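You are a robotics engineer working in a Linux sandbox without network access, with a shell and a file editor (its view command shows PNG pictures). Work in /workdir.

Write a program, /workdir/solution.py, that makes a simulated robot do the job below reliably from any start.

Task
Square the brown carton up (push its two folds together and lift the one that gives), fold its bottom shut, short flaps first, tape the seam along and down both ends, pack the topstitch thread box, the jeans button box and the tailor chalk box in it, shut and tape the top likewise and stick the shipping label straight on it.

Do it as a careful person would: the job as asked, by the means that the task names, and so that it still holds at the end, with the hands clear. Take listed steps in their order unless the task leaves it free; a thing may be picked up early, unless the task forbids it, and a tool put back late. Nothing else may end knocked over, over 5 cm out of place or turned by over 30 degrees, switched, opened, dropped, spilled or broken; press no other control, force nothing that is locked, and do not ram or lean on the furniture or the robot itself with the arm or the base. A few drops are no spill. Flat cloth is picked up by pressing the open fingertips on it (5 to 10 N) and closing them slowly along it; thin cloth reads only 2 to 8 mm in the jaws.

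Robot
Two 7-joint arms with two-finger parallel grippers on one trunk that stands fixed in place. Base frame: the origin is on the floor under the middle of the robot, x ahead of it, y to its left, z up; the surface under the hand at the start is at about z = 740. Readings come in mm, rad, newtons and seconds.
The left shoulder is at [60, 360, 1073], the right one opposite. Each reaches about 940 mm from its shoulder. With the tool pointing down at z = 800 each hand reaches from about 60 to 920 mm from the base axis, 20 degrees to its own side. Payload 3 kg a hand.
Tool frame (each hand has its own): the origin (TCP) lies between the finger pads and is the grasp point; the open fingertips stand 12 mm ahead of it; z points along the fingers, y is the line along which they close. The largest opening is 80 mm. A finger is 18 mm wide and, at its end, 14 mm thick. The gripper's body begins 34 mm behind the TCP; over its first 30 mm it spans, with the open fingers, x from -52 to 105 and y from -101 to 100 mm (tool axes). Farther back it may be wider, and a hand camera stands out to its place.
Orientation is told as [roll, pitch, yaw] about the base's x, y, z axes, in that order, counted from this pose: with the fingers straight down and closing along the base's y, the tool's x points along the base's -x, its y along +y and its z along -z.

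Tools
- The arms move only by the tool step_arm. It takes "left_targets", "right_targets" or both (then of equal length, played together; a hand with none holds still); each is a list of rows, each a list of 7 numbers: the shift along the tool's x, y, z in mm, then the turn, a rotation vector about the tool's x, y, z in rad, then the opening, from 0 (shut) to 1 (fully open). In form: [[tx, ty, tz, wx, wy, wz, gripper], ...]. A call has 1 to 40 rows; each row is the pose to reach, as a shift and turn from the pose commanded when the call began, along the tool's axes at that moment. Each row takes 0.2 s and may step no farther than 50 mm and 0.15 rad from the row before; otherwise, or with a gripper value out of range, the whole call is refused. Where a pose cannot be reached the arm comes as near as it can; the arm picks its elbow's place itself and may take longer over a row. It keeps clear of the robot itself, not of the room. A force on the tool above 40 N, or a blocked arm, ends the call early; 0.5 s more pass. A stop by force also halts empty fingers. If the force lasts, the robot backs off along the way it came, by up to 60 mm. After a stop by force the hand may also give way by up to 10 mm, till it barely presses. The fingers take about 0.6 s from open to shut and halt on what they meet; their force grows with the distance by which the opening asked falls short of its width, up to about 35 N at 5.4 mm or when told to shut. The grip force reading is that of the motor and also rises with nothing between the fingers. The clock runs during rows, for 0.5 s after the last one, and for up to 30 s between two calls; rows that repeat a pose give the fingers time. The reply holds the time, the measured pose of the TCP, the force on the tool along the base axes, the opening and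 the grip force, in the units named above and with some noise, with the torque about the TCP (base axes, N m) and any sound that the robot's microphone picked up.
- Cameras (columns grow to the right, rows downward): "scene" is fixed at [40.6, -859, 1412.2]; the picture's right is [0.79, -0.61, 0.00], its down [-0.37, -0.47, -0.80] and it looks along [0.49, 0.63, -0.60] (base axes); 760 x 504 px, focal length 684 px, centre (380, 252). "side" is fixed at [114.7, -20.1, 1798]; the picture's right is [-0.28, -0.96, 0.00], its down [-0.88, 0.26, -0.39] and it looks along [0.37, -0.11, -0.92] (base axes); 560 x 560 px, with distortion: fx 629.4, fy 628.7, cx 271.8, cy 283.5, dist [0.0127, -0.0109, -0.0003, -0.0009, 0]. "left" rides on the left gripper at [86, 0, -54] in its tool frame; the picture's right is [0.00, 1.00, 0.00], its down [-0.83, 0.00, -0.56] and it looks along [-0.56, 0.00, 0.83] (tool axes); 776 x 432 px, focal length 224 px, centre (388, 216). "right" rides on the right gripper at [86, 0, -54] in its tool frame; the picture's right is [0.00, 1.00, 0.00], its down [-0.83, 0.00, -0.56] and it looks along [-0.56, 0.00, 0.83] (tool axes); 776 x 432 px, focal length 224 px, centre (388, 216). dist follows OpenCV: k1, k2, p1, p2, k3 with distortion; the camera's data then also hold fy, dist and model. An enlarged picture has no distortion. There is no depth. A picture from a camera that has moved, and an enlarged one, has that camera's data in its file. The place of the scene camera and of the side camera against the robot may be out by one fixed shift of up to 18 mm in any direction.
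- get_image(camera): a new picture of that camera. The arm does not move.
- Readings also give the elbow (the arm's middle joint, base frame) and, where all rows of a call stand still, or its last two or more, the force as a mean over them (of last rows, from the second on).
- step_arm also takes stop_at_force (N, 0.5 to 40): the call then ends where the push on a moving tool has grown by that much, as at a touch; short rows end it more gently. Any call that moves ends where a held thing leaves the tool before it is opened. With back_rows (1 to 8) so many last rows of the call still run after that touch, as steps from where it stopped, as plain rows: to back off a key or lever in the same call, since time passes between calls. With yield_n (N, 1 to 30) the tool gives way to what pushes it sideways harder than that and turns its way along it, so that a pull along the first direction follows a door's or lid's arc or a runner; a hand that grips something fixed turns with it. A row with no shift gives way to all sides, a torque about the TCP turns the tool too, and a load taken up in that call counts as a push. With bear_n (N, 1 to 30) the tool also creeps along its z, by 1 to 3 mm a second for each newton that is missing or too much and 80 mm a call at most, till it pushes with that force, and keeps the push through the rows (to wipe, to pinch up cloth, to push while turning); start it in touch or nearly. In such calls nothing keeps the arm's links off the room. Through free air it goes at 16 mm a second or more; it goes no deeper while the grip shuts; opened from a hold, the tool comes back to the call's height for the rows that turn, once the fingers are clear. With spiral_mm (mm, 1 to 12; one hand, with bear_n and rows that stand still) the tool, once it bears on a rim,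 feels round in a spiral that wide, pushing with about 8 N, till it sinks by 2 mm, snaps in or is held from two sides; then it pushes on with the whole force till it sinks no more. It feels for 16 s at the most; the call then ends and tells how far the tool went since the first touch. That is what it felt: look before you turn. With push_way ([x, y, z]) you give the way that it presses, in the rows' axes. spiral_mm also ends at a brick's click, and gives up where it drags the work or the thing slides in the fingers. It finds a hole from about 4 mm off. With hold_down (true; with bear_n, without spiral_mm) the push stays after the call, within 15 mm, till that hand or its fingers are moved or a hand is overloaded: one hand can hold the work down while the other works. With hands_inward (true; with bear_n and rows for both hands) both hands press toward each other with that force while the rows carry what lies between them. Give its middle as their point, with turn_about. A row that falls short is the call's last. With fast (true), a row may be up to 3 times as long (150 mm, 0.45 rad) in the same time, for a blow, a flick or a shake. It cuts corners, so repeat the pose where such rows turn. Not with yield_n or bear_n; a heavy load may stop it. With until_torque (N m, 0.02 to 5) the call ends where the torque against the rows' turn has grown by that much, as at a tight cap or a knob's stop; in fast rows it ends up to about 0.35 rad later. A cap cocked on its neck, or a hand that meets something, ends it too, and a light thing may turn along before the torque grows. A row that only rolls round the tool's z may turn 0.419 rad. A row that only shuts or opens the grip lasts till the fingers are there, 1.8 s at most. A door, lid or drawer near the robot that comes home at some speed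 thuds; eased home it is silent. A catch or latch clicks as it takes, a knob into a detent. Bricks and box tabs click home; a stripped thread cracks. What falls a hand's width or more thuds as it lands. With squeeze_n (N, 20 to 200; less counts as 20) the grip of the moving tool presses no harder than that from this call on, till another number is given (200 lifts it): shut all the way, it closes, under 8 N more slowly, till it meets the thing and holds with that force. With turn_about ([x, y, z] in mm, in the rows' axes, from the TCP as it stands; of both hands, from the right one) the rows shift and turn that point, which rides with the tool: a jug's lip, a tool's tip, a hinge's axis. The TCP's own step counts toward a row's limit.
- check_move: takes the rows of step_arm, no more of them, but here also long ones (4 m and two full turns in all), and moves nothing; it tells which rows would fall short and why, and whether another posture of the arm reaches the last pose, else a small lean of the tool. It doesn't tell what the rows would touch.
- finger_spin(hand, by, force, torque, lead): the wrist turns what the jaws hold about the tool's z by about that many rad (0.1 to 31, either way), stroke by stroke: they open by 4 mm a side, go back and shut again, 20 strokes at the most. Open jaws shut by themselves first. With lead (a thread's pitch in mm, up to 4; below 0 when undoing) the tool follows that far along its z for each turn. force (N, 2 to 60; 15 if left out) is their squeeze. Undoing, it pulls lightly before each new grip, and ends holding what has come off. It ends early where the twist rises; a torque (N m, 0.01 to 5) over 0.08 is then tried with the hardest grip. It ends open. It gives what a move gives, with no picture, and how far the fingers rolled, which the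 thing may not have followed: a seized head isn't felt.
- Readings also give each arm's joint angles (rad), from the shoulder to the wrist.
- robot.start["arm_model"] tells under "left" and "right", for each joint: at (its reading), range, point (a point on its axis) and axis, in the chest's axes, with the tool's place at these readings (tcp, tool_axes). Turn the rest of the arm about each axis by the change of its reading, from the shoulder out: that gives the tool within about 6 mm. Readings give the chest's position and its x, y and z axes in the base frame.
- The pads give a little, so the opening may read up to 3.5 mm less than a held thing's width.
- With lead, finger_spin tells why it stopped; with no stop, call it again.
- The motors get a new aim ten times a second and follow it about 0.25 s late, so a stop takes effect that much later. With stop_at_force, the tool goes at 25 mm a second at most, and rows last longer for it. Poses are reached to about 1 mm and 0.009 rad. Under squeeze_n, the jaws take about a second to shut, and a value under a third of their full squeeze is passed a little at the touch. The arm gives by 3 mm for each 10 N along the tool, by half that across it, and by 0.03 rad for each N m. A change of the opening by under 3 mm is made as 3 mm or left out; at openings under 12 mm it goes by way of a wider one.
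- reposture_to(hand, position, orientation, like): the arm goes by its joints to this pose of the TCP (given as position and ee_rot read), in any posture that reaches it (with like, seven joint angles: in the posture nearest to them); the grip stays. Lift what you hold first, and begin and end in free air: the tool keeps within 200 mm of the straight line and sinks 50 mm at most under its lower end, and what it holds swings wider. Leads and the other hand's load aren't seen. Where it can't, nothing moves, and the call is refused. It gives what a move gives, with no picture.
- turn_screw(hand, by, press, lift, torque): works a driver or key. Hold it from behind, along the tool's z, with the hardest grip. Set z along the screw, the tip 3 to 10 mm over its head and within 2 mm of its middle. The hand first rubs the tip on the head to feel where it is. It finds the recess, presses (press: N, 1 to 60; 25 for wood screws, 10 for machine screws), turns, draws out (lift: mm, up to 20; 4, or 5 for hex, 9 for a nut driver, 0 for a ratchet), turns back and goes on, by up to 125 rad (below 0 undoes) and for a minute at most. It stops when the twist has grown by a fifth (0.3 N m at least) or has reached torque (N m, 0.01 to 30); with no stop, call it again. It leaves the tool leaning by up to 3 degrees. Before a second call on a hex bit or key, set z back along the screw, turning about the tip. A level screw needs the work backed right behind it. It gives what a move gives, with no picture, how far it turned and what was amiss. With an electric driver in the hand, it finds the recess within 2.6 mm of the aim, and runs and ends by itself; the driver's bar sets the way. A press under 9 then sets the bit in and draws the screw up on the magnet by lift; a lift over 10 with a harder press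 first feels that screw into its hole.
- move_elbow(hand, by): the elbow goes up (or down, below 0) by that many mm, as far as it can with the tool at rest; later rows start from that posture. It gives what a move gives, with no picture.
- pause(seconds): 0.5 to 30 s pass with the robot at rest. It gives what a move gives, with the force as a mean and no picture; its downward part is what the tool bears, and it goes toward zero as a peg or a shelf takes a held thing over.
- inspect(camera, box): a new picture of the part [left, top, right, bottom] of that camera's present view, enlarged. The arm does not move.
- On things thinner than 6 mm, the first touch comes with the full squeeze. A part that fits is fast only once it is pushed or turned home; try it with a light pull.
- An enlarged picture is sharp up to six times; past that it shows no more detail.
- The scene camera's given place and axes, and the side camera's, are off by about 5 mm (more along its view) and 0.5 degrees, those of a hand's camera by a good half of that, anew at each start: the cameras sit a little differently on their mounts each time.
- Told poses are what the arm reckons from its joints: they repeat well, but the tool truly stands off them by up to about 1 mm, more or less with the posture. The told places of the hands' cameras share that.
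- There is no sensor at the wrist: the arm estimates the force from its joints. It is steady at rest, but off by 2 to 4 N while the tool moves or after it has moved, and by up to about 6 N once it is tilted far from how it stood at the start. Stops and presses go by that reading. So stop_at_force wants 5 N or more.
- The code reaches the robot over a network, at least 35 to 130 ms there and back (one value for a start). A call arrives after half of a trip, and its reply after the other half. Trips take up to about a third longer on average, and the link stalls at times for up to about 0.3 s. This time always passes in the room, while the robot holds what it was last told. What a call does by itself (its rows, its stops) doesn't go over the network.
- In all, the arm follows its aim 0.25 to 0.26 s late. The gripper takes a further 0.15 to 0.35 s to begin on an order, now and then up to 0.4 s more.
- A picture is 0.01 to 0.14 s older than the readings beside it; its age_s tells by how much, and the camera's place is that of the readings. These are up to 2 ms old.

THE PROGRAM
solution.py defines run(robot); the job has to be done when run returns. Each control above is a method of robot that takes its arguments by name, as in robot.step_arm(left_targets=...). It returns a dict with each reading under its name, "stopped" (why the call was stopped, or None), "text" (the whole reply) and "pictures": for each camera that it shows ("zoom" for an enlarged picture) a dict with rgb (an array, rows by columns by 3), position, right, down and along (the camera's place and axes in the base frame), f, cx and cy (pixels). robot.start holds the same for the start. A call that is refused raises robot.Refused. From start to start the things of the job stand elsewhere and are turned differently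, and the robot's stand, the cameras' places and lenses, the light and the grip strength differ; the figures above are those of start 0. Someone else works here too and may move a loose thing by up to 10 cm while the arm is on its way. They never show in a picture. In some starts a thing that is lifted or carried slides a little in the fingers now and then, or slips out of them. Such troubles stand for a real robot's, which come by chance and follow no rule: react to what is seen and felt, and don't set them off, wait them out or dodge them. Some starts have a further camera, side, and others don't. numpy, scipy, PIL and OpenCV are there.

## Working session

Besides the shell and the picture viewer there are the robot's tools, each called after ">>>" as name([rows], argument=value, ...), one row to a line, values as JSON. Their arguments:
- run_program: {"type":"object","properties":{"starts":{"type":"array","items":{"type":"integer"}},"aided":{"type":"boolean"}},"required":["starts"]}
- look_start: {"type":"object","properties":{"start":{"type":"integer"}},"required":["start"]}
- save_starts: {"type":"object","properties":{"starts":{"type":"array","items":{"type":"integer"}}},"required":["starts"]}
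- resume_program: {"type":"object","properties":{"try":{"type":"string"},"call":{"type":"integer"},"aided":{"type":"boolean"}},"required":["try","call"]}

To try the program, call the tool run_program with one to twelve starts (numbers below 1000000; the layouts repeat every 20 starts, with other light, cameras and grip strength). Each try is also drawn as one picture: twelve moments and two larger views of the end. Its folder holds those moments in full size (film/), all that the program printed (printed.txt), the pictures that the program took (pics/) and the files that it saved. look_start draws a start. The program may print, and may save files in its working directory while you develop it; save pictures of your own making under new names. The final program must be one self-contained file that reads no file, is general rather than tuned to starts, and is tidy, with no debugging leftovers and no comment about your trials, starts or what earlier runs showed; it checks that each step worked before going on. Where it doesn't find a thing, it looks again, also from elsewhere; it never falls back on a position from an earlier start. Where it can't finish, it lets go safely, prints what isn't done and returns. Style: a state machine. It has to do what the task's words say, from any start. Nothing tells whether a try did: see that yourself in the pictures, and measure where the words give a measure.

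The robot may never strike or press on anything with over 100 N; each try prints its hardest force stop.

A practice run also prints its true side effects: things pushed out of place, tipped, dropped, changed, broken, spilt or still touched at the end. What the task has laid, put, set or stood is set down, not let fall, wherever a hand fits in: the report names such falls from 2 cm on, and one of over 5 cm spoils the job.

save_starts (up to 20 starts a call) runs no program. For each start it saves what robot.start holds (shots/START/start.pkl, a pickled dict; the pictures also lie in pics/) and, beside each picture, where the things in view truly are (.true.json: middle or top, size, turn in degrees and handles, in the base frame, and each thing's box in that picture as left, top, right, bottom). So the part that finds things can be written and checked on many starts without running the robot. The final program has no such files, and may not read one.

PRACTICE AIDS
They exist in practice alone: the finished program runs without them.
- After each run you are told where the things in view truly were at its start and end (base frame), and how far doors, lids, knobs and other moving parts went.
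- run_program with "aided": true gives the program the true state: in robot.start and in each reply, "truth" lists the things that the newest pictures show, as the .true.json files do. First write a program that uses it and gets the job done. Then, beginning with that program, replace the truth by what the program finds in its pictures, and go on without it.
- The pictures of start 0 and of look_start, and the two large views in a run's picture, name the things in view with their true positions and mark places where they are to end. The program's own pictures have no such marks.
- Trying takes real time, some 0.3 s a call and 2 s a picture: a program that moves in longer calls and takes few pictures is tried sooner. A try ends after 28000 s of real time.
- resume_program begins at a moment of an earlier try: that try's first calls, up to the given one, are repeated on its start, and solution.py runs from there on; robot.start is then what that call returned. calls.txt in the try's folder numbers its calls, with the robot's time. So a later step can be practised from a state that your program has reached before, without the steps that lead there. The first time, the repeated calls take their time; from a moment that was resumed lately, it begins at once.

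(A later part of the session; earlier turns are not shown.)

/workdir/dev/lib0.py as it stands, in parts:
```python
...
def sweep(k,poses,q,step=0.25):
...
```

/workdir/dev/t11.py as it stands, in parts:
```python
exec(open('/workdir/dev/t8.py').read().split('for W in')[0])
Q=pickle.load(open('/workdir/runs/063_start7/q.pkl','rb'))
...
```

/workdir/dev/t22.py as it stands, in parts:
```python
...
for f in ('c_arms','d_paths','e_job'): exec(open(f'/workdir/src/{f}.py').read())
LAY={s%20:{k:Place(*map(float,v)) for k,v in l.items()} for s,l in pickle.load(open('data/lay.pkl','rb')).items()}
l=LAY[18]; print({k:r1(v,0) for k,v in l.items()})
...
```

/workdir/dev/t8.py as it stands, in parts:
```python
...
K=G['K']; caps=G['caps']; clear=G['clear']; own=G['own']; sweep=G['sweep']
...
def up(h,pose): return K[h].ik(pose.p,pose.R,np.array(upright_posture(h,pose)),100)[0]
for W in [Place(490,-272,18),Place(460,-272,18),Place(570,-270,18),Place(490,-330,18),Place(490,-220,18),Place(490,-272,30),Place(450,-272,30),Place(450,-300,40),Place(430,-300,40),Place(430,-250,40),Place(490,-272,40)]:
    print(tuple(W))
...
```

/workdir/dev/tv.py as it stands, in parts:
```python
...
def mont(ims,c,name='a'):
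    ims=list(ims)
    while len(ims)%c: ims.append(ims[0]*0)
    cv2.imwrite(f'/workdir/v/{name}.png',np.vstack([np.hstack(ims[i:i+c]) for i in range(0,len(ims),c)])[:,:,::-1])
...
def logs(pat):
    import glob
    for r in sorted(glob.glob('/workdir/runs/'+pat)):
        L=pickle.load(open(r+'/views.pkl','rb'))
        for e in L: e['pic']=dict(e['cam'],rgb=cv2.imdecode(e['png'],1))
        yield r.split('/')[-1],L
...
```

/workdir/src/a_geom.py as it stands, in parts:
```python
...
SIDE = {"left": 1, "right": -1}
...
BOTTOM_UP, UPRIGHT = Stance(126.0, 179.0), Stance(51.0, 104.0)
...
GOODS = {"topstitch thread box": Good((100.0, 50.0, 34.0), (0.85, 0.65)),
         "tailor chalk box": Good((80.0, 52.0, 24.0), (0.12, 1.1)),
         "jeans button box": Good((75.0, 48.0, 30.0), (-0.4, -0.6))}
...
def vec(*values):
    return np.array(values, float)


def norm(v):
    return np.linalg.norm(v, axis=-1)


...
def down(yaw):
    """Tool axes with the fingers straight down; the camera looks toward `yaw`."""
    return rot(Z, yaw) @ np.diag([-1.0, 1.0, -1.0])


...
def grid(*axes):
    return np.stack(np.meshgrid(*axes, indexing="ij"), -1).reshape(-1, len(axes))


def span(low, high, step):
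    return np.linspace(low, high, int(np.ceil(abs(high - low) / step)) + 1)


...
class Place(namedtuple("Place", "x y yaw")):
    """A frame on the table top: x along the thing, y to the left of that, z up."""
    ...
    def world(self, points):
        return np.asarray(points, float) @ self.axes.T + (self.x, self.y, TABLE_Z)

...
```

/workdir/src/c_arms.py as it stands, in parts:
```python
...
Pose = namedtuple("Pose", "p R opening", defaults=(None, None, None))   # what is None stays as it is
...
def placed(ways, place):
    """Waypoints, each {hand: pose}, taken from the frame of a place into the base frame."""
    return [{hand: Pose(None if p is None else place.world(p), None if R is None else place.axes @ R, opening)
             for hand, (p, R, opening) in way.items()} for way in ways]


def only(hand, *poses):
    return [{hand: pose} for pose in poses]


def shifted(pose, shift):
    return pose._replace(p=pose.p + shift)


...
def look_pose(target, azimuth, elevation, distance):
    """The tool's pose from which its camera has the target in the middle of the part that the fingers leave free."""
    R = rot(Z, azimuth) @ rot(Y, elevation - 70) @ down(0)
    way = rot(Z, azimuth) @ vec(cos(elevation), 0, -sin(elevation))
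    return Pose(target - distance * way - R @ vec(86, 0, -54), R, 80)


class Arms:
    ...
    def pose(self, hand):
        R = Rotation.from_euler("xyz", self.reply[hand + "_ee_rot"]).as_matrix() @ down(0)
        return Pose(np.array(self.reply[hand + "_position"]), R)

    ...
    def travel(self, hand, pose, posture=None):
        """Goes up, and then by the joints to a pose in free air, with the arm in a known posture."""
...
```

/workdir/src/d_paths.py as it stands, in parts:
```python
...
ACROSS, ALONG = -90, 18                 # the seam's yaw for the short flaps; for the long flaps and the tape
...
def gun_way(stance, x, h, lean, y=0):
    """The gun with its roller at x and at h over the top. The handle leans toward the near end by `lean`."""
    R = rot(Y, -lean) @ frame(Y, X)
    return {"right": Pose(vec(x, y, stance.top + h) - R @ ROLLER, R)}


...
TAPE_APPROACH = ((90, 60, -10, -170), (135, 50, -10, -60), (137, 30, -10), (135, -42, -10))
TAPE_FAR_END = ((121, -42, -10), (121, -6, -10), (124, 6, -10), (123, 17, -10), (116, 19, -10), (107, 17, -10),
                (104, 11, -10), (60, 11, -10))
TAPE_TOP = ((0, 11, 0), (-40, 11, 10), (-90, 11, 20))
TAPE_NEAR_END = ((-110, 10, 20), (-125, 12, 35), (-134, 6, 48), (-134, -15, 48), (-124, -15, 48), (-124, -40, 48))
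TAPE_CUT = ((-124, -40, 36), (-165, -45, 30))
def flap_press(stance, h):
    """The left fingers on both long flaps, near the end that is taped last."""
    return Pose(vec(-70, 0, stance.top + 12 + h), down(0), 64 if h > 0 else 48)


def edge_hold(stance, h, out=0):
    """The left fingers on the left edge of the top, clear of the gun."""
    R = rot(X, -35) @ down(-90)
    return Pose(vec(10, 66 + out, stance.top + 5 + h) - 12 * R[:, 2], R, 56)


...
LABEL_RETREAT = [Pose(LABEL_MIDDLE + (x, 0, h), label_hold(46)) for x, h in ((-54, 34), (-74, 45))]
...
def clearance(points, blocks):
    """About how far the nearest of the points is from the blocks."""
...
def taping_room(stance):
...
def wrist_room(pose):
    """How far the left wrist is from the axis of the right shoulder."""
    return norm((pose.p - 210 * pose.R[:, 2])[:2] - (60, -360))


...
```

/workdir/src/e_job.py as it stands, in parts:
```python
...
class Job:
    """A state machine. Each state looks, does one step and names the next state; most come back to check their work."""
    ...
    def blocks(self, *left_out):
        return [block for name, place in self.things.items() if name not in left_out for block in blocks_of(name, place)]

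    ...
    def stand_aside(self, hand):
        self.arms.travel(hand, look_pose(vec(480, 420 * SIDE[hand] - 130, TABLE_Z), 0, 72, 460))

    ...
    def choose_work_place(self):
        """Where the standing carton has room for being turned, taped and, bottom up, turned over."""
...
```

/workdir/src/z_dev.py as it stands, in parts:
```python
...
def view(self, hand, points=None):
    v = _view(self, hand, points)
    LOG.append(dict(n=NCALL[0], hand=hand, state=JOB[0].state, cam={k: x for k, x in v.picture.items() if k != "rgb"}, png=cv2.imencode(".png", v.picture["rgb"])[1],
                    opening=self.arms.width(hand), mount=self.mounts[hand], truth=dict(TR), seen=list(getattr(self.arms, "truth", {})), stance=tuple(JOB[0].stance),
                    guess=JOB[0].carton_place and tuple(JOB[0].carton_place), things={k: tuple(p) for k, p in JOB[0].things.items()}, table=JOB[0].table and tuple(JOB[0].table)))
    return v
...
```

```bash
cd /workdir; sed -n '/def sweep/,/^def /p' dev/col.py dev/kin.py 2>/dev/null | head -20; cat > dev/t23.py <<'E'
exec(open('/workdir/dev/t8.py').read().split('for W in')[0])
for W in [Place(490,-270,18),Place(490,-270,27),Place(480,-270,27),Place(570,-270,18),Place(570,-270,27),Place(460,-310,18),Place(430,-320,18),Place(500,-280,25)]:
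  for st in (UPRIGHT,BOTTOM_UP):
    g=placed([{'right':Pose(vec(30,-330,230),down(-10))}],W)[0]['right']
    w=[{'left':flap_press(st,110),**gun_way(st,*TAPE_APPROACH[0])},{'left':flap_press(st,-5)}]+[gun_way(st,*t) for t in TAPE_APPROACH[1:]+TAPE_FAR_END[::3]+TAPE_FAR_END[-1:]]
    w+=only('left',shifted(flap_press(st,55),170*Y),edge_hold(st,70,110))+[gun_way(st,*t) for t in TAPE_TOP]+[{'left':edge_hold(st,-11)}]+[gun_way(st,*t) for t in TAPE_NEAR_END+TAPE_CUT]+[gun_way(st,-165,40,30),gun_way(st,-60, 80, 10, -150)]
    w=placed(w,W); q={'left':up('left',w[0]['left']),'right':up('right',g)}; bad=[]; far=0
    for i,way in enumerate(w):
        for h,p in way.items():
            ok,m,Q=sweep(K[h],[(p.p,p.R)],q[h]); q[h]=Q[-1]
            if h=='left': far=max(far,norm(p.p-210*p.R[:,2]-(60,360,1073)))
            if not ok: bad.append((i,h,np.round(q[h],2).tolist()))
    print(tuple(W),st.top,round(far),bad)
E
python3 dev/t23.py
```

```text
(490, -270, 18) 104.0 753 []
(490, -270, 18) 179.0 767 []
(490, -270, 27) 104.0 764 [(0, 'right', [-0.65, 1.12, 0.74, 0.94, 0.73, 2.07, 1.42])]
(490, -270, 27) 179.0 778 [(0, 'right', [-0.3, 1.48, 1.12, 0.1, 0.56, 2.36, 1.9]), (2, 'right', [2.86, 1.02, 1.86, 0.1, 2.01, 1.5, 2.08]), (3, 'right', [2.86, 0.62, 1.89, 0.1, 1.87, 2.77, 2.08]), (4, 'right', [-2.86, -1.73, 2.86, 0.1, 2.86, -0.58, -3.65]), (5, 'right', [-2.86, -1.73, 2.86, 0.1, 2.86, -0.58, -3.65]), (6, 'right', [-2.86, -1.73, 2.86, 0.1, 2.86, -0.58, -3.65]), (7, 'right', [-2.86, -1.73, 2.86, 0.1, 2.86, -0.58, -3.65]), (8, 'right', [-2.86, -1.73, 2.86, 0.1, 2.86, -0.58, -3.65]), (11, 'right', [-2.86, -1.73, 2.86, 0.1, 2.86, -0.58, -3.65]), (12, 'right', [-2.23, -1.48, 1.7, 2.31, 2.86, 3.12, -3.65]), (13, 'right', [-2.37, -1.46, 1.91, 2.45, 2.86, 3.12, -3.65]), (15, 'right', [-2.43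, -1.47, 1.98, 2.47, 2.86, 3.12, -3.65]), (16, 'right', [-2.63, -1.73, 2.48, 2.48, 2.86, 3.12, -3.65]), (17, 'right', [-2.55, -1.73, 2.53, 2.38, 2.86, 3.12, -3.65]), (18, 'right', [-2.5, -1.73, 2.48, 2.36, 2.86, 3.12, -3.65]), (19, 'right', [-2.5, -1.73, 2.47, 2.36, 2.86, 3.12, -3.65]), (20, 'right', [-2.45, -1.73, 2.42, 2.34, 2.86, 3.12, -3.65]), (21, 'right', [-2.52, -1.73, 2.37, 2.4, 2.86, 3.12, -3.65]), (22, 'right', [-2.57, -1.73, 2.36, 2.41, 2.86, 3.12, -3.65]), (23, 'right', [-2.75, -1.73, 2.51, 2.55, 2.86, 3.12, -3.65]), (24, 'right', [-2.69, -1.3, 1.68, 1.85, 2.86, 3.12, -3.65])]
(480, -270, 27) 104.0 759 [(0, 'right', [-0.63, 1.04, 0.63, 1.02, 0.81, 2.08, 1.36])]
(480, -270, 27) 179.0 773 [(0, 'right', [-0.64, 0.98, 0.68, 0.98, 0.87, 2.11, 1.48])]
(570, -270, 18) 104.0 795 [(0, 'right', [-0.54, 1.5, 1.28, 0.38, 0.26, 2.06, 1.71]), (3, 'right', [0.01, 1.73, 0.57, 0.1, 1.07, 2.09, 1.88]), (4, 'right', [-0.08, 1.73, 0.28, 0.1, 1.28, 2.02, 1.7]), (5, 'right', [-0.07, 1.73, 0.21, 0.1, 1.38, 2.03, 1.77]), (6, 'right', [-0.07, 1.73, 0.16, 0.1, 1.48, 2.03, 1.9]), (7, 'right', [-0.07, 1.73, 0.14, 0.1, 1.53, 2.04, 1.97]), (8, 'right', [-0.03, 1.73, 0.16, 0.1, 1.61, 2.06, 2.08]), (11, 'right', [0.35, 1.73, 0.22, 0.1, 1.73, 1.86, 2.08]), (12, 'right', [0.33, 1.73, 0.14, 0.1, 1.72, 1.79, 2.08]), (13, 'right', [0.41, 1.73, 0.11, 0.1, 1.7, 1.72, 2.08]), (15, 'right', [0.42, 1.73, 0.11, 0.1, 1.7, 1.7, 2.08]), (16, 'right', [0.45, 1.73, 0.09, 0.1, 1.69, 1.69, 2.08]), (17, 'right', [0.47, 1.73, 0.09, 0.1, 1.68, 1.69, 2.08]), (18, 'right', [0.47, 1.73, 0.09, 0.1, 1.69, 1.7, 2.08]), (19, 'right', [0.47, 1.73, 0.09, 0.1, 1.69, 1.7, 2.08]), (20, 'right', [0.47, 1.73, 0.09, 0.1, 1.69, 1.71, 2.08]), (21, 'right', [0.45, 1.73, 0.1, 0.1, 1.7, 1.7, 2.08]), (22, 'right', [0.45, 1.73, 0.09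, 0.1, 1.68, 1.69, 2.08]), (23, 'right', [0.45, 1.73, 0.09, 0.1, 1.67, 1.67, 2.08]), (24, 'right', [0.37, 1.73, 0.2, 0.1, 1.78, 1.8, 2.08])]
(570, -270, 18) 179.0 808 [(0, 'left', [0.99, 1.08, -0.05, 0.44, 0.04, 1.61, 1.28]), (0, 'right', [-0.48, 1.44, 1.28, 0.25, 0.34, 2.11, 1.83]), (1, 'left', [0.97, 1.48, -0.06, 0.1, 0.06, 1.65, 1.29]), (3, 'right', [0.06, 1.73, 0.57, 0.1, 1.15, 2.12, 2.07]), (4, 'right', [-0.06, 1.73, 0.21, 0.1, 1.42, 2.02, 1.88]), (5, 'right', [-0.06, 1.73, 0.16, 0.1, 1.5, 2.03, 1.95]), (6, 'right', [-0.05, 1.73, 0.16, 0.1, 1.55, 2.02, 2.07]), (7, 'right', [-0.04, 1.73, 0.16, 0.1, 1.58, 2.02, 2.08]), (8, 'right', [0.03, 1.73, 0.19, 0.1, 1.65, 2.0, 2.08]), (9, 'left', [0.86, 1.73, -0.03, 0.1, 0.11, 2.78, 1.29]), (10, 'left', [1.07, 1.73, 0.29, 0.1, -0.45, 2.79, -0.94]), (11, 'right', [0.43, 1.73, 0.17, 0.1, 1.69, 1.76, 2.08]), (12, 'right', [0.37, 1.73, 0.14, 0.1, 1.71, 1.75, 2.08]), (13, 'right', [0.41, 1.73, 0.11, 0.1, 1.69, 1.7, 2.08]), (14, 'left', [0.88, 1.73, 0.14, 0.1, 0.15, 2.45, -0.39]), (15, 'right', [0.43, 1.73, 0.1, 0.1, 1.68, 1.69, 2.08]), (16, 'right', [0.45, 1.73, 0.09, 0.1, 1.68, 1.68, 2.08]), (17, 'right', [0.48, 1.73, 0.08, 0.1, 1.67, 1.68, 2.08]), (18, 'right', [0.48, 1.73, 0.08, 0.1, 1.68, 1.68, 2.08]), (19, 'right', [0.48, 1.73, 0.09, 0.1, 1.68, 1.69, 2.08]), (20, 'right', [0.47, 1.73, 0.09, 0.1, 1.68, 1.69, 2.08]), (21, 'right', [0.45, 1.73, 0.09, 0.1, 1.68, 1.69, 2.08]), (22, 'right', [0.45, 1.73, 0.09, 0.1, 1.67, 1.67, 2.08]), (23, 'right', [0.46, 1.73, 0.08, 0.1, 1.66, 1.66, 2.08]), (24, 'right', [0.37, 1.73, 0.19, 0.1, 1.77, 1.76, 2.08])]
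(570, -270, 27) 104.0 806 [(0, 'right', [-0.61, 1.49, 1.34, 0.61, 0.19, 2.04, 1.7]), (2, 'right', [-0.45, 1.43, 1.17, 0.62, 0.35, 1.91, 1.64])]
(570, -270, 27) 179.0 819 [(0, 'left', [0.99, 1.04, -0.05, 0.53, 0.04, 1.57, 1.44]), (0, 'right', [-0.51, 1.46, 1.52, 0.42, 0.12, 2.11, 1.84]), (2, 'right', [-0.31, 1.43, 1.27, 0.34, 0.33, 2.02, 1.8]), (4, 'right', [-0.09, 1.56, 0.84, 0.1, 0.7, 2.08, 1.7]), (5, 'right', [0.0, 1.7, 0.68, 0.1, 0.93, 2.18, 1.81]), (6, 'right', [-0.04, 1.6, 0.35, 0.1, 1.29, 2.13, 1.87]), (7, 'right', [-0.01, 1.73, 0.26, 0.1, 1.46, 2.17, 2.03]), (8, 'right', [0.02, 1.73, 0.23, 0.1, 1.62, 2.16, 2.08]), (11, 'right', [1.09, 1.73, 0.28, 0.1, 1.74, 1.59, 2.08]), (12, 'right', [0.46, 1.73, 0.17, 0.1, 1.76, 1.8, 2.08]), (13, 'right', [0.57, 1.73, 0.13, 0.1, 1.72, 1.72, 2.08]), (15, 'right', [0.59, 1.73, 0.12, 0.1, 1.71, 1.7, 2.08]), (16, 'right', [0.62, 1.73, 0.11, 0.1, 1.7, 1.69, 2.08]), (17, 'right', [0.64, 1.73, 0.1, 0.1, 1.7, 1.69, 2.08]), (18, 'right', [0.65, 1.73, 0.1, 0.1, 1.7, 1.69, 2.08]), (19, 'right', [0.65, 1.73, 0.1, 0.1, 1.71, 1.7, 2.08]), (20, 'right', [0.65, 1.73, 0.1, 0.1, 1.71, 1.7, 2.08]), (21, 'right', [0.62, 1.73, 0.11, 0.1, 1.71, 1.7, 2.08]), (22, 'right', [0.62, 1.73, 0.1, 0.1, 1.7, 1.68, 2.08]), (23, 'right', [0.62, 1.73, 0.1, 0.1, 1.69, 1.67, 2.08]), (24, 'right', [0.53, 1.73, 0.21, 0.1, 1.79, 1.78, 2.08])]
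(460, -310, 18) 104.0 775 []
(460, -310, 18) 179.0 788 []
(430, -320, 18) 104.0 771 []
(430, -320, 18) 179.0 785 []
(500, -280, 25) 104.0 775 [(0, 'right', [-0.67, 1.16, 0.77, 0.88, 0.71, 2.06, 1.45])]
(500, -280, 25) 179.0 789 [(0, 'right', [-0.37, 1.45, 1.11, 0.1, 0.55, 2.32, 1.87]), (2, 'right', [2.86, 1.25, 1.94, 0.1, 2.09, 1.67, 2.08]), (3, 'right', [2.86, 0.7, 1.78, 0.1, 1.78, 2.8, 2.08]), (4, 'right', [-2.86, -1.73, 2.86, 0.1, 2.86, -0.58, -3.65]), (5, 'right', [-2.86, -1.73, 2.86, 0.1, 2.86, -0.58, -3.65]), (6, 'right', [-2.86, -1.73, 2.86, 0.1, 2.86, -0.58, -3.65]), (7, 'right', [-2.86, -1.73, 2.86, 0.1, 2.86, -0.58, -3.65]), (8, 'right', [-2.86, -1.73, 2.86, 0.1, 2.86, -0.58, -3.65]), (11, 'right', [-2.86, -1.73, 2.86, 0.1, 2.86, -0.58, -3.65]), (12, 'right', [-2.25, -1.49, 1.68, 2.3, 2.86, 3.12, -3.65]), (13, 'right', [-2.38, -1.46, 1.89, 2.44, 2.86, 3.12, -3.65]), (15, 'right', [-2.43, -1.47, 1.95, 2.47, 2.86, 3.12, -3.65]), (16, 'right', [-2.67, -1.72, 2.45, 2.49, 2.86, 3.12, -3.65]), (17, 'right', [-2.57, -1.73, 2.53, 2.39, 2.86, 3.12, -3.65]), (18, 'right', [-2.53, -1.73, 2.47, 2.37, 2.86, 3.12, -3.65]), (19, 'right', [-2.53, -1.73, 2.46, 2.37, 2.86, 3.12, -3.65]), (20, 'right', [-2.47, -1.73, 2.41, 2.34, 2.86, 3.12, -3.65]), (21, 'right', [-2.54, -1.73, 2.36, 2.41, 2.86, 3.12, -3.65]), (22, 'right', [-2.59, -1.73, 2.35, 2.42, 2.86, 3.12, -3.65]), (23, 'right', [-2.76, -1.73, 2.51, 2.57, 2.86, 3.12, -3.65]), (24, 'right', [-2.71, -1.31, 1.67, 1.84, 2.86, 3.12, -3.65])]
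```

```bash
cd /workdir; dev/sub <<'E'
@@ d_paths
<<<<
TAPE_APPROACH = ((90, 60, -10, -170), (135, 50, -10, -60), (137, 30, -10), (135, -42, -10))
====
TAPE_APPROACH = ((40, 60, -10, -170), (110, 50, -10, -60), (134, 25, -10), (134, -42, -10))
>>>>
<<<<
def clear_of_shoulder(place, stance):
....
    return norm((gun.p + 104 * gun.R[:, 0])[:2] - (90, -325)) > 98 and (stance == BOTTOM_UP or wrist_room(label) > 212)
====
def reach_left(hand, pose):
    """By how much an arm could stretch farther than it does at this pose."""
    way = (pose.p - 210 * pose.R[:, 2] - (60, 360 * SIDE[hand], 1073)) @ pose.R
    return 719 - np.hypot(norm(way[:2]) - 88, way[2])


def suits_arms(place, stance):
    """Whether the arms reach a carton here, and the gun's handle and the wrist that lays the label pass the shoulder."""
    ways = placed([gun_way(stance, *stop) for stop in TAPE_APPROACH] + only("left", flap_press(stance, 110)), place)
    gun = placed([gun_way(stance, *TAPE_NEAR_END[2])], place)[0]["right"]
    label = placed(only("left", LABEL_RETREAT[-1]), place)[0]["left"]
    return (min(reach_left(hand, pose) for way in ways for hand, pose in way.items()) > 18
            and norm((gun.p + 104 * gun.R[:, 0])[:2] - (90, -325)) > 98
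            and (stance == BOTTOM_UP or wrist_room(label) > 212))
>>>>
@@ e_job
<<<<
        yaws = [ALONG] if self.stance == BOTTOM_UP else [ALONG + 9, ALONG + 18]
....
                  if place.x > self.table.x + 125 and clear_of_shoulder(place, self.stance)]
====
        yaws = [ALONG] if self.stance == BOTTOM_UP else span(ALONG, 45, 4.5)
        places = [place for place in map(Place._make, grid(span(400, 610, 10), span(-340, -180, 10), yaws))
                  if place.x > self.table.x + 95 and suits_arms(place, self.stance)]
>>>>
E
cat > dev/t23.py <<'E'
exec(open('/workdir/dev/t8.py').read().split('for W in')[0]); exec(open('/workdir/src/e_job.py').read())
LAY={s:{k:Place(*map(float,v)) for k,v in l.items()} for s,l in pickle.load(open('data/lay.pkl','rb')).items()}
for s,l in LAY.items():
  j=Job.__new__(Job); j.table=l['table']; j.things={k:v for k,v in l.items() if k not in('table','flat','gun')}; j.gun_home=l['gun']; out=[]
  for st in (BOTTOM_UP,UPRIGHT):
    j.stance=st
    if st==UPRIGHT: [j.things.pop(n) for n in GOODS]
    j.choose_work_place(); W=j.work_place
    g=placed([{'right':Pose(vec(30,-330,230),down(-10))}],W)[0]['right']
    w=[{'left':flap_press(st,110),**gun_way(st,*TAPE_APPROACH[0])},{'left':flap_press(st,-5)}]+[gun_way(st,*t) for t in TAPE_APPROACH[1:]+TAPE_FAR_END[::3]+TAPE_FAR_END[-1:]]
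    w+=only('left',shifted(flap_press(st,55),170*Y),edge_hold(st,70,110))+[gun_way(st,*t) for t in TAPE_TOP]+[{'left':edge_hold(st,-11)}]+[gun_way(st,*t) for t in TAPE_NEAR_END+TAPE_CUT]+[gun_way(st,-165,40,30),gun_way(st,-60, 80, 10, -150)]
    w=placed(w,W); q={'left':up('left',w[0]['left']),'right':up('right',g)}; bad=[]; far=999
    for i,way in enumerate(w):
        for h,p in way.items():
            ok,m,Q=sweep(K[h],[(p.p,p.R)],q[h]); q[h]=Q[-1]; far=min(far,reach_left(h,p))
            if not ok: bad.append((i,h[0],round(reach_left(h,p))))
    out+=[np.round(W).tolist(),round(clearance(W.world(taping_room(st)),j.blocks())),round(far),bad[:2]]
  print(s%20,*out)
E
python3 dev/t23.py
```

```text
0 [450.0, -310.0, 18.0] 24 20 [] [490.0, -270.0, 18.0] 57 53 []
1 [490.0, -270.0, 18.0] 29 37 [] [480.0, -290.0, 18.0] 27 40 []
2 [490.0, -270.0, 18.0] 28 37 [] [490.0, -270.0, 18.0] 67 53 []
3 [490.0, -270.0, 18.0] 56 37 [] [490.0, -270.0, 18.0] 70 53 []
4 [490.0, -270.0, 18.0] 32 37 [] [490.0, -270.0, 18.0] 68 53 []
5 [490.0, -270.0, 18.0] 36 37 [] [470.0, -300.0, 18.0] 26 36 []
6 [490.0, -270.0, 18.0] 41 37 [] [490.0, -270.0, 18.0] 25 53 []
7 [490.0, -270.0, 18.0] 29 37 [] [490.0, -270.0, 18.0] 25 53 []
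8 [490.0, -270.0, 18.0] 32 37 [] [490.0, -270.0, 18.0] 44 53 []
9 [490.0, -270.0, 18.0] 26 37 [] [490.0, -270.0, 18.0] 100 53 []
10 [490.0, -270.0, 18.0] 71 37 [] [490.0, -270.0, 18.0] 91 53 []
11 [490.0, -270.0, 18.0] 57 37 [] [490.0, -270.0, 18.0] 25 53 []
12 [490.0, -270.0, 18.0] 32 37 [] [490.0, -270.0, 18.0] 49 53 []
13 [490.0, -270.0, 18.0] 29 37 [] [490.0, -270.0, 18.0] 76 53 []
14 [540.0, -260.0, 18.0] 32 21 [(0, 'r', 49), (2, 'r', 56)] [540.0, -270.0, 18.0] 100 28 [(0, 'r', 50)]
15 [490.0, -270.0, 18.0] 24 37 [] [490.0, -270.0, 18.0] 77 53 []
16 [490.0, -270.0, 18.0] 55 37 [] [490.0, -270.0, 18.0] 98 53 []
18 [430.0, -320.0, 18.0] 30 20 [] [400.0, -180.0, 45.0] 8 93 []
19 [490.0, -270.0, 18.0] 32 37 [] [490.0, -270.0, 18.0] 36 53 []
```

```bash
cd /workdir; cat > dev/t20.py <<'E'
exec(open('/workdir/dev/tv.py').read())
r,L=next(logs('062*'))
sel=[e for e in L if e['n'] in (173,174,358,359)]
mont([cv2.resize(e['pic']['rgb'][::-1,::-1][30:390,230:550],None,fx=1.5,fy=1.5,interpolation=cv2.INTER_CUBIC) for e in sel],4)
E
python3 dev/t20.py
```

```text
(no output)
```

View /workdir/v/a.png

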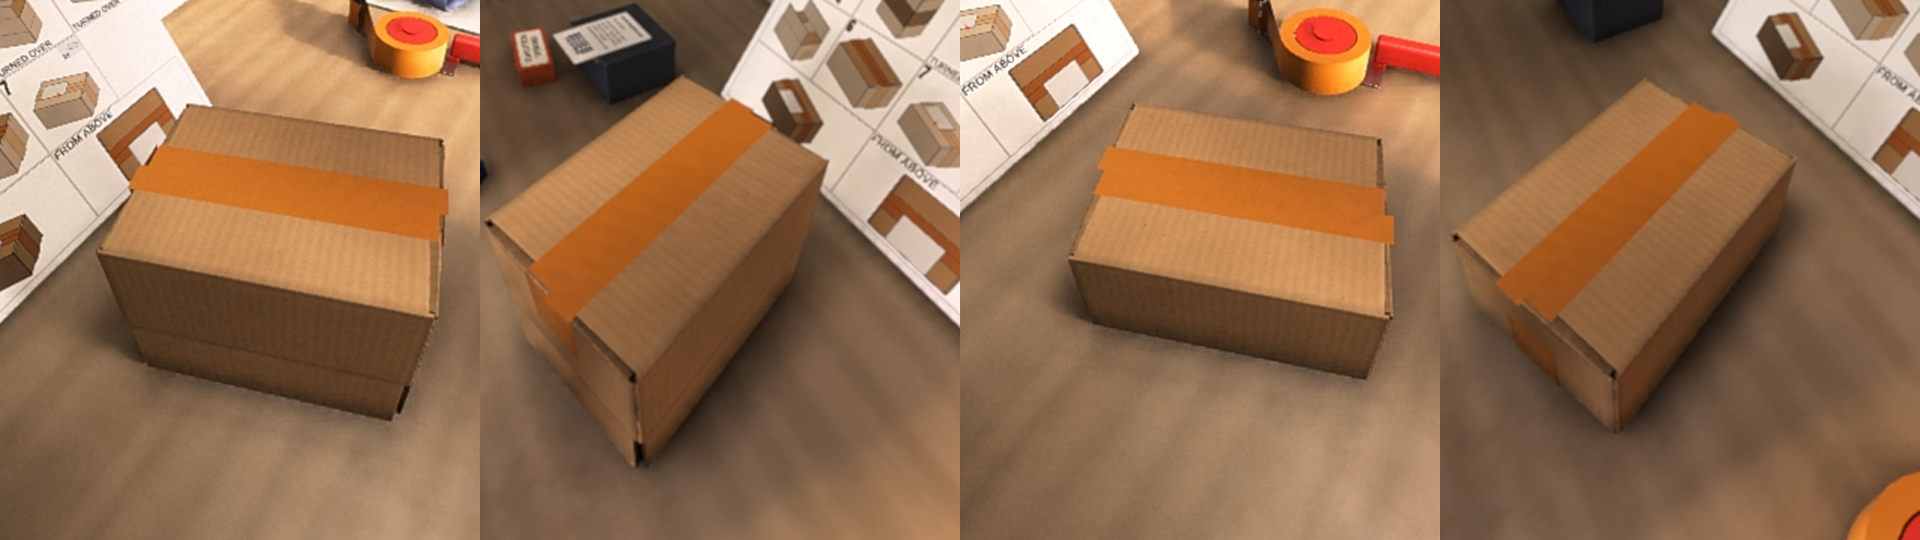

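```bash
cd /workdir; grep -n -A14 "] t=.* tape$" runs/062_start7/printed.txt | cut -c1-200 | sed -n '1,16p;32,50p'
```

```text
8:[131] t=243 tape
9-   close gun [500.2, -722.4, 5.3] err [0.2, -0.4, 0.3]
10-   [143] table touch [91.3, -171.8, 26.2] [0.4, 2.7, -7.5]
11-   [149] start [133.9, 0.9, 137.9] [-0.4, 2.8, -6.5] [0.9, 1.5, 7.9]
12-   [150] ['heard: rip']
13-   [150] wall [125.7, 0.6, 136.5] [3.6, 2.1, -6.1] [0.3, 1.9, 7.9]
14-   [151] ['heard: rip, rip']
15-   [151] top [58.2, 0.1, 193.0] [1.9, 2.6, 0.3] [0.3, 0.4, 7.7]
16-   [152] ['heard: rip']
17-   [154] ['heard: rip, rip, rip, rip, rip']
18-   [155] near [-89.4, -0.3, 192.6] [0.2, 1.9, 0.2]
19-   [156] ['heard: rip, rip']
20-   [159] ['heard: rip, rip']
21-   [159] down [-128.7, 0.2, 138.6] [-4.0, 1.3, -6.1] [-4.3, -1.1, 20.8]
22-   [160] ['heard: snap']
23:[167] t=346 tape
61:[316] t=638 tape
62-   close gun [501.0, -722.5, 5.3] err [1.0, -0.5, 0.3]
63-   [328] table touch [88.8, -170.1, 14.9] [-0.3, 2.9, -5.8]
64-   [334] start [135.7, 0.3, 61.8] [-0.7, 2.5, -6.4] [-0.6, 3.6, 10.1]
65-   [335] wall [125.8, 0.9, 61.0] [4.4, 5.1, -7.0] [-0.8, 4.0, 10.4]
66-   [336] ['heard: rip, rip']
67-   [336] top [58.1, 1.3, 119.0] [1.5, 3.1, 3.8] [0.2, 2.7, 9.4]
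68-   [339] ['heard: rip, rip, rip, rip, rip, rip']
69-   [340] near [-85.1, -0.3, 118.5] [1.6, 3.0, 5.1]
70-   [343] ['the right upper arm leant on something, up to 6 N', 'heard: rip']
71-   [344] down [-127.8, -0.6, 60.1] [-5.1, 1.3, -4.9] [-5.9, 6.1, 23.4]
72-   [345] ['heard: snap']
73:[352] t=741 tape
74-   carton [461.0, -273.5, 19.2] skew -0.04 [95.5, 96.8] [90.5, 90.4] h 103.0
75-[359] t=751 label
76-   close label [595.9, 80.3, -0.3] err [0.9, 0.3, -0.3]
77-   [377] ['left hand out of reach, approached as far as the arm can: row 10 (row 10: the arm would meet the other arm; sh']
78-       ([389.9, -262.8, 883.7], [0.9, -2.4, 0.8], [0.81, 1.11, 0.82, 1.16, -1.35, 1.76, 0.55]) ([421.8, -549.7, 1120.6], [-0.3, 0.6, -1.9], [-0.48, -0.44, 0.0, 2.39, -0.02, 1.23, -0.47])
79-Traceback (most recent call last):
```

```bash
cd /workdir; cat > dev/x4.py <<'E'

def experiment(job):
    W=Place(461,-273.5,19.2); a=job.arms
    job.stand_aside("left")
    for i,(x,az,el,d) in enumerate(((112,150,55,380),(112,160,45,250),(-112,60,45,300))):
        p=W.world((x,0,80)); a.travel("right",look_pose(p,az,el,d))
        v=job.cameras.view("right",p+grid((-70,70),(-70,70),(-70,40))); Image.fromarray(v.picture["rgb"]).save("e%d.png"%i)
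E
dev/build resume=062_start7:359 exp=x4
```

```text
(no output)
```

>>> resume_program(try="062_start7", call=359, aided=true)

```text
start 7: the program ran to its end; ended at 763 s after 10 calls; force stops 0; side effects: none; picture: runs/064_start7/film.png
truly, at the start (base frame, mm): brown carton middle [485.0, -200.0, 742.0], turned -90.0 degrees; topstitch thread box middle [515.0, 164.0, 757.0], turned 78.0 degrees; brown carton inside top [440.0, -200.0, 818.0], turned -90.0 degrees; jeans button box middle [348.0, -5.0, 755.0], turned -48.0 degrees; tailor chalk box middle [327.0, 236.0, 752.0], turned 91.0 degrees; shipping label middle [595.0, 80.0, 815.0], turned -90.0 degrees; label feeder middle [621.0, 80.0, 777.0], turned -90.0 degrees; brown carton back top flap middle [574.0, -350.0, 751.0], turned to 0.0 degrees (shut 90.0, open 0.0); brown carton front top flap middle [574.0, -200.0, 742.0], turned to 0.0 degrees (shut 90.0, open 0.0); brown carton left top flap middle [570.0, -165.0, 748.0], turned to 0.0 degrees (shut 90.0, open 0.0); brown carton back wall middle [485.0, -350.0, 751.0], turned to 178.0 degrees (shut 90.0, open 0.0); carton leaflet middle [814.0, -250.0, 873.0], turned -90.0 degrees; brown carton right top flap middle [570.0, -385.0, 744.0], turned to -0.0 degrees (shut 90.0, open 0.0); brown carton left wall middle [485.0, -165.0, 748.0], turned to 2.0 degrees (shut 90.0, open 0.0); brown carton right wall middle [485.0, -385.0, 744.0], turned to 2.0 degrees (shut 90.0, open 0.0); brown carton back bottom flap middle [396.0, -350.0, 751.0], turned to 0.0 degrees (shut 90.0, open 0.0)
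truly, at the end (base frame, mm): brown carton middle [489.0, -345.0, 792.0], turned -161.0 degrees; topstitch thread box middle [465.0, -285.0, 761.0], turned 110.0 degrees; shipping label middle [595.0, 80.0, 815.0], turned -90.0 degrees; brown carton right top flap middle [391.0, -296.0, 835.0], turned to 95.5 degrees (shut 90.0, open 0.0); brown carton right wall middle [355.0, -310.0, 792.0], turned to 87.5 degrees (shut 90.0, open 0.0); brown carton front top flap middle [477.0, -309.0, 843.0], turned to 90.5 degrees (shut 90.0, open 0.0); brown carton back top flap middle [445.0, -238.0, 843.0], turned to 90.4 degrees (shut 90.0, open 0.0); brown carton back wall middle [433.0, -202.0, 792.0], turned to 92.5 degrees (shut 90.0, open 0.0); brown carton left top flap middle [531.0, -250.0, 835.0], turned to 96.8 degrees (shut 90.0, open 0.0); red tape gun middle [471.0, -569.0, 769.0], turned 10.0 degrees; brown carton left wall middle [567.0, -236.0, 792.0], turned to 87.5 degrees (shut 90.0, open 0.0)
truly, parts that move: brown carton back top flap turns from 90 (shut) to 0 (open) degrees: 0 at the start, 0 to 90.5 on the way, 90.4 at the end; brown carton front top flap turns from 90 (shut) to 0 (open) degrees: 0 at the start, 0 to 90.5 on the way, 90.5 at the end; brown carton left top flap turns from 90 (shut) to 0 (open) degrees: 0 at the start, 0 to 96.8 on the way, 96.8 at the end; brown carton back wall turns from 90 (shut) to 0 (open) degrees: 178 at the start, 92.5 to 178 on the way, 92.5 at the end; brown carton right top flap turns from 90 (shut) to 0 (open) degrees: -0 at the start, -0 to 95.5 on the way, 95.5 at the end; brown carton left wall turns from 90 (shut) to 0 (open) degrees: 2 at the start, 2 to 87.5 on the way, 87.5 at the end; brown carton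 right wall turns from 90 (shut) to 0 (open) degrees: 2 at the start, 2 to 87.5 on the way, 87.5 at the end; brown carton back bottom flap turns from 90 (shut) to 0 (open) degrees: 0 at the start, 0 to 90.1 on the way, 90.1 at the end
END t=763 calls=369 fails=[]
```

```bash
cd /workdir; python3 -c "
exec(open('dev/tv.py').read())
mont([cv2.imread('runs/064_start7/e%d.png'%i)[::-1,::-1,::-1][:,108:668] for i in range(3)],3)"
```

```text
(no output)
```

View /workdir/v/a.png

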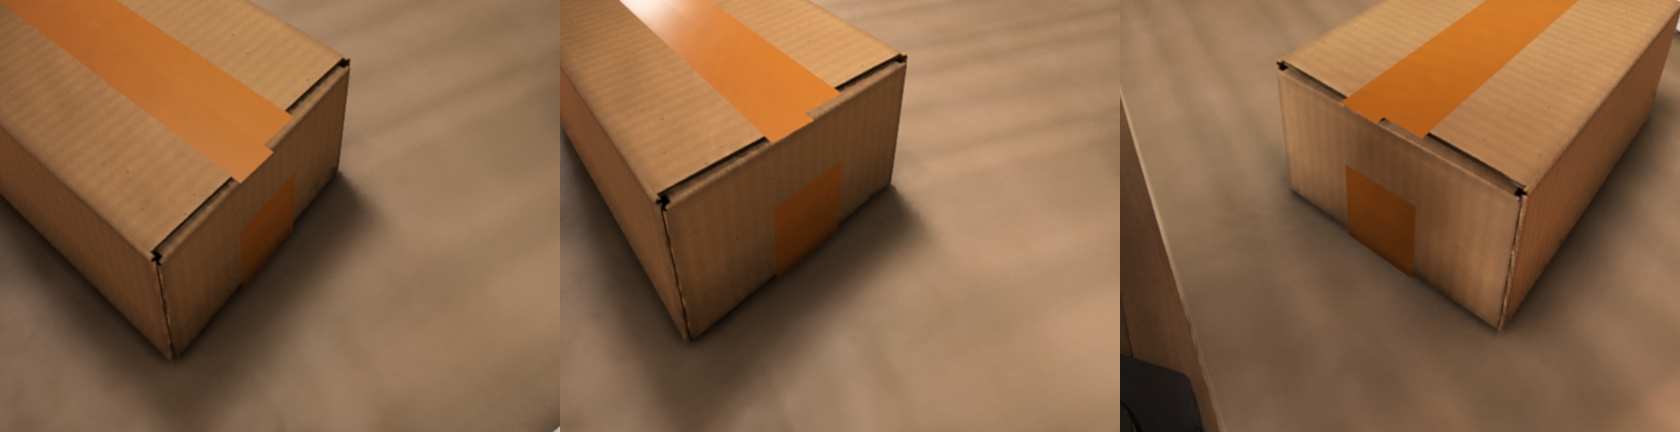

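```bash
cd /workdir; ls runs/045_start7 runs/045_start7/film runs/045_start7/pics | tr '\n' ' '; echo; cut -c1-220 runs/045_start7/printed.txt | tail -42
```

```text
runs/045_start7: calls.txt film film.png pics printed.txt s3.pkl s3.png s4.pkl s4.png solution.py  runs/045_start7/film: 00_585s.png 01_620s.png 02_620s.png 03_653s.png 04_653s.png 05_668s.png 06_668s.png 07_704s.png 08_704s.png 09_729s.png 10_729s.png 11_729s.png  runs/045_start7/pics: 409_scene.json 409_scene.png 434_scene.json 434_scene.png 
  [2] ['heard: rip']
[3] corner roller [107.3   1.   16.9] true [107.1  -0.2  17.6] F [ 1.3  3.1 -6.6] w 22.0 L [-1.   3.8 10.8] [516.0, -340.0, 792.0] [90.2, 90.2]
  [4] ['heard: rip, rip']
[5] top roller [59.2  0.1 14.5] true [60.9 -0.9 14.6] F [1.5 1.9 1.8] w 22.0 L [-0.1  1.5 10.3] [516.0, -340.0, 792.0] [90.2, 90.2]
  [10] ['heard: rip, rip, rip, rip, rip, rip']
[12] go roller [-87.5  -0.1  13.9] true [-86.3  -1.2  15.6] F [1.4 2.3 4. ] w 22.0 L [-0.6  1.7 -1.4] [515.0, -340.0, 792.0] [90.2, None]
  [16] ['heard: rip']
  [17] ['heard: rip, rip']
[18] down roller [-127.6    1.2  -41.2] true [-130.5   -0.5  -41.8] F [-4.3  2.1 -6.1] w 22.1 L [-2.4  6.5 23. ] [516.0, -341.0, 792.0] [90.1, None]
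  [19] ['heard: snap']
[20] cut roller [-128.9    1.2  -41.7] true [-130.4    0.   -41.8] F [-6.5  2.4 -5.5] w 22.1 L [-2.3  6.3 22.9] [516.0, -341.0, 792.0] [90.1, None]
[22] away roller [-164.2    1.5  -44.9] true [-166.3    0.6  -44.3] F [ 1.3  2.2 -6.7] w 22.1 L [-2.4  6.4 23.1] [516.0, -341.0, 792.0] [90.1, None]
  [27] ["stopped in row 4 (right hand): the force on the tool changed by as much as was asked; the commanded pose now lies on the row's line, as far along as t"]
[29] t=729 end | L [444.9 -84.1 967.2] [-1.4  0.3 -0.5] 56 R [ 428.  -593.2 1017.6] [ 0.2  1.4 -0.6] 44 | [516.0, -341.0, 792.0] -163.0 90 bbf=90 btf=90 ftf=90 lbf=97 ltf=90 lw=88 rbf=96 rtf=90
```

```bash
cd /workdir; python3 -c "
exec(open('dev/tv.py').read())
import glob
f=lambda p:cv2.resize(cv2.imread(p)[:,:,::-1],(760,504))
print(glob.glob('runs/050_start7/film/*')[-3:])
mont([f('runs/045_start7/s4.png'),f('runs/045_start7/pics/434_scene.png')],2)"; grep -n "Image\|inspect" runs/045_start7/solution.py | tail -5; ls shots | head -3; ls shots/7 shots/7/pics 2>/dev/null
```

```text
['runs/050_start7/film/02_768s.png', 'runs/050_start7/film/07_776s.png', 'runs/050_start7/film/11_805s.png']
3:from PIL import Image
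81:        p=s.call('inspect',camera=cam,box=[int(b) for b in box])['pictures']['zoom'] if box is not None else s.call('get_image',camera=cam)['pictures'][cam]
82:        if name: Image.fromarray(p['rgb']).save(name+'.png'); pickle.dump(p,open(name+'.pkl','wb'))
0
1
10
shots/7:
pics
start.pkl

shots/7/pics:
000_left.json
000_left.png
000_left.true.json
000_right.json
000_right.png
000_right.true.json
000_scene.json
000_scene.png
000_scene.true.json
000_side.json
000_side.png
000_side.true.json
```

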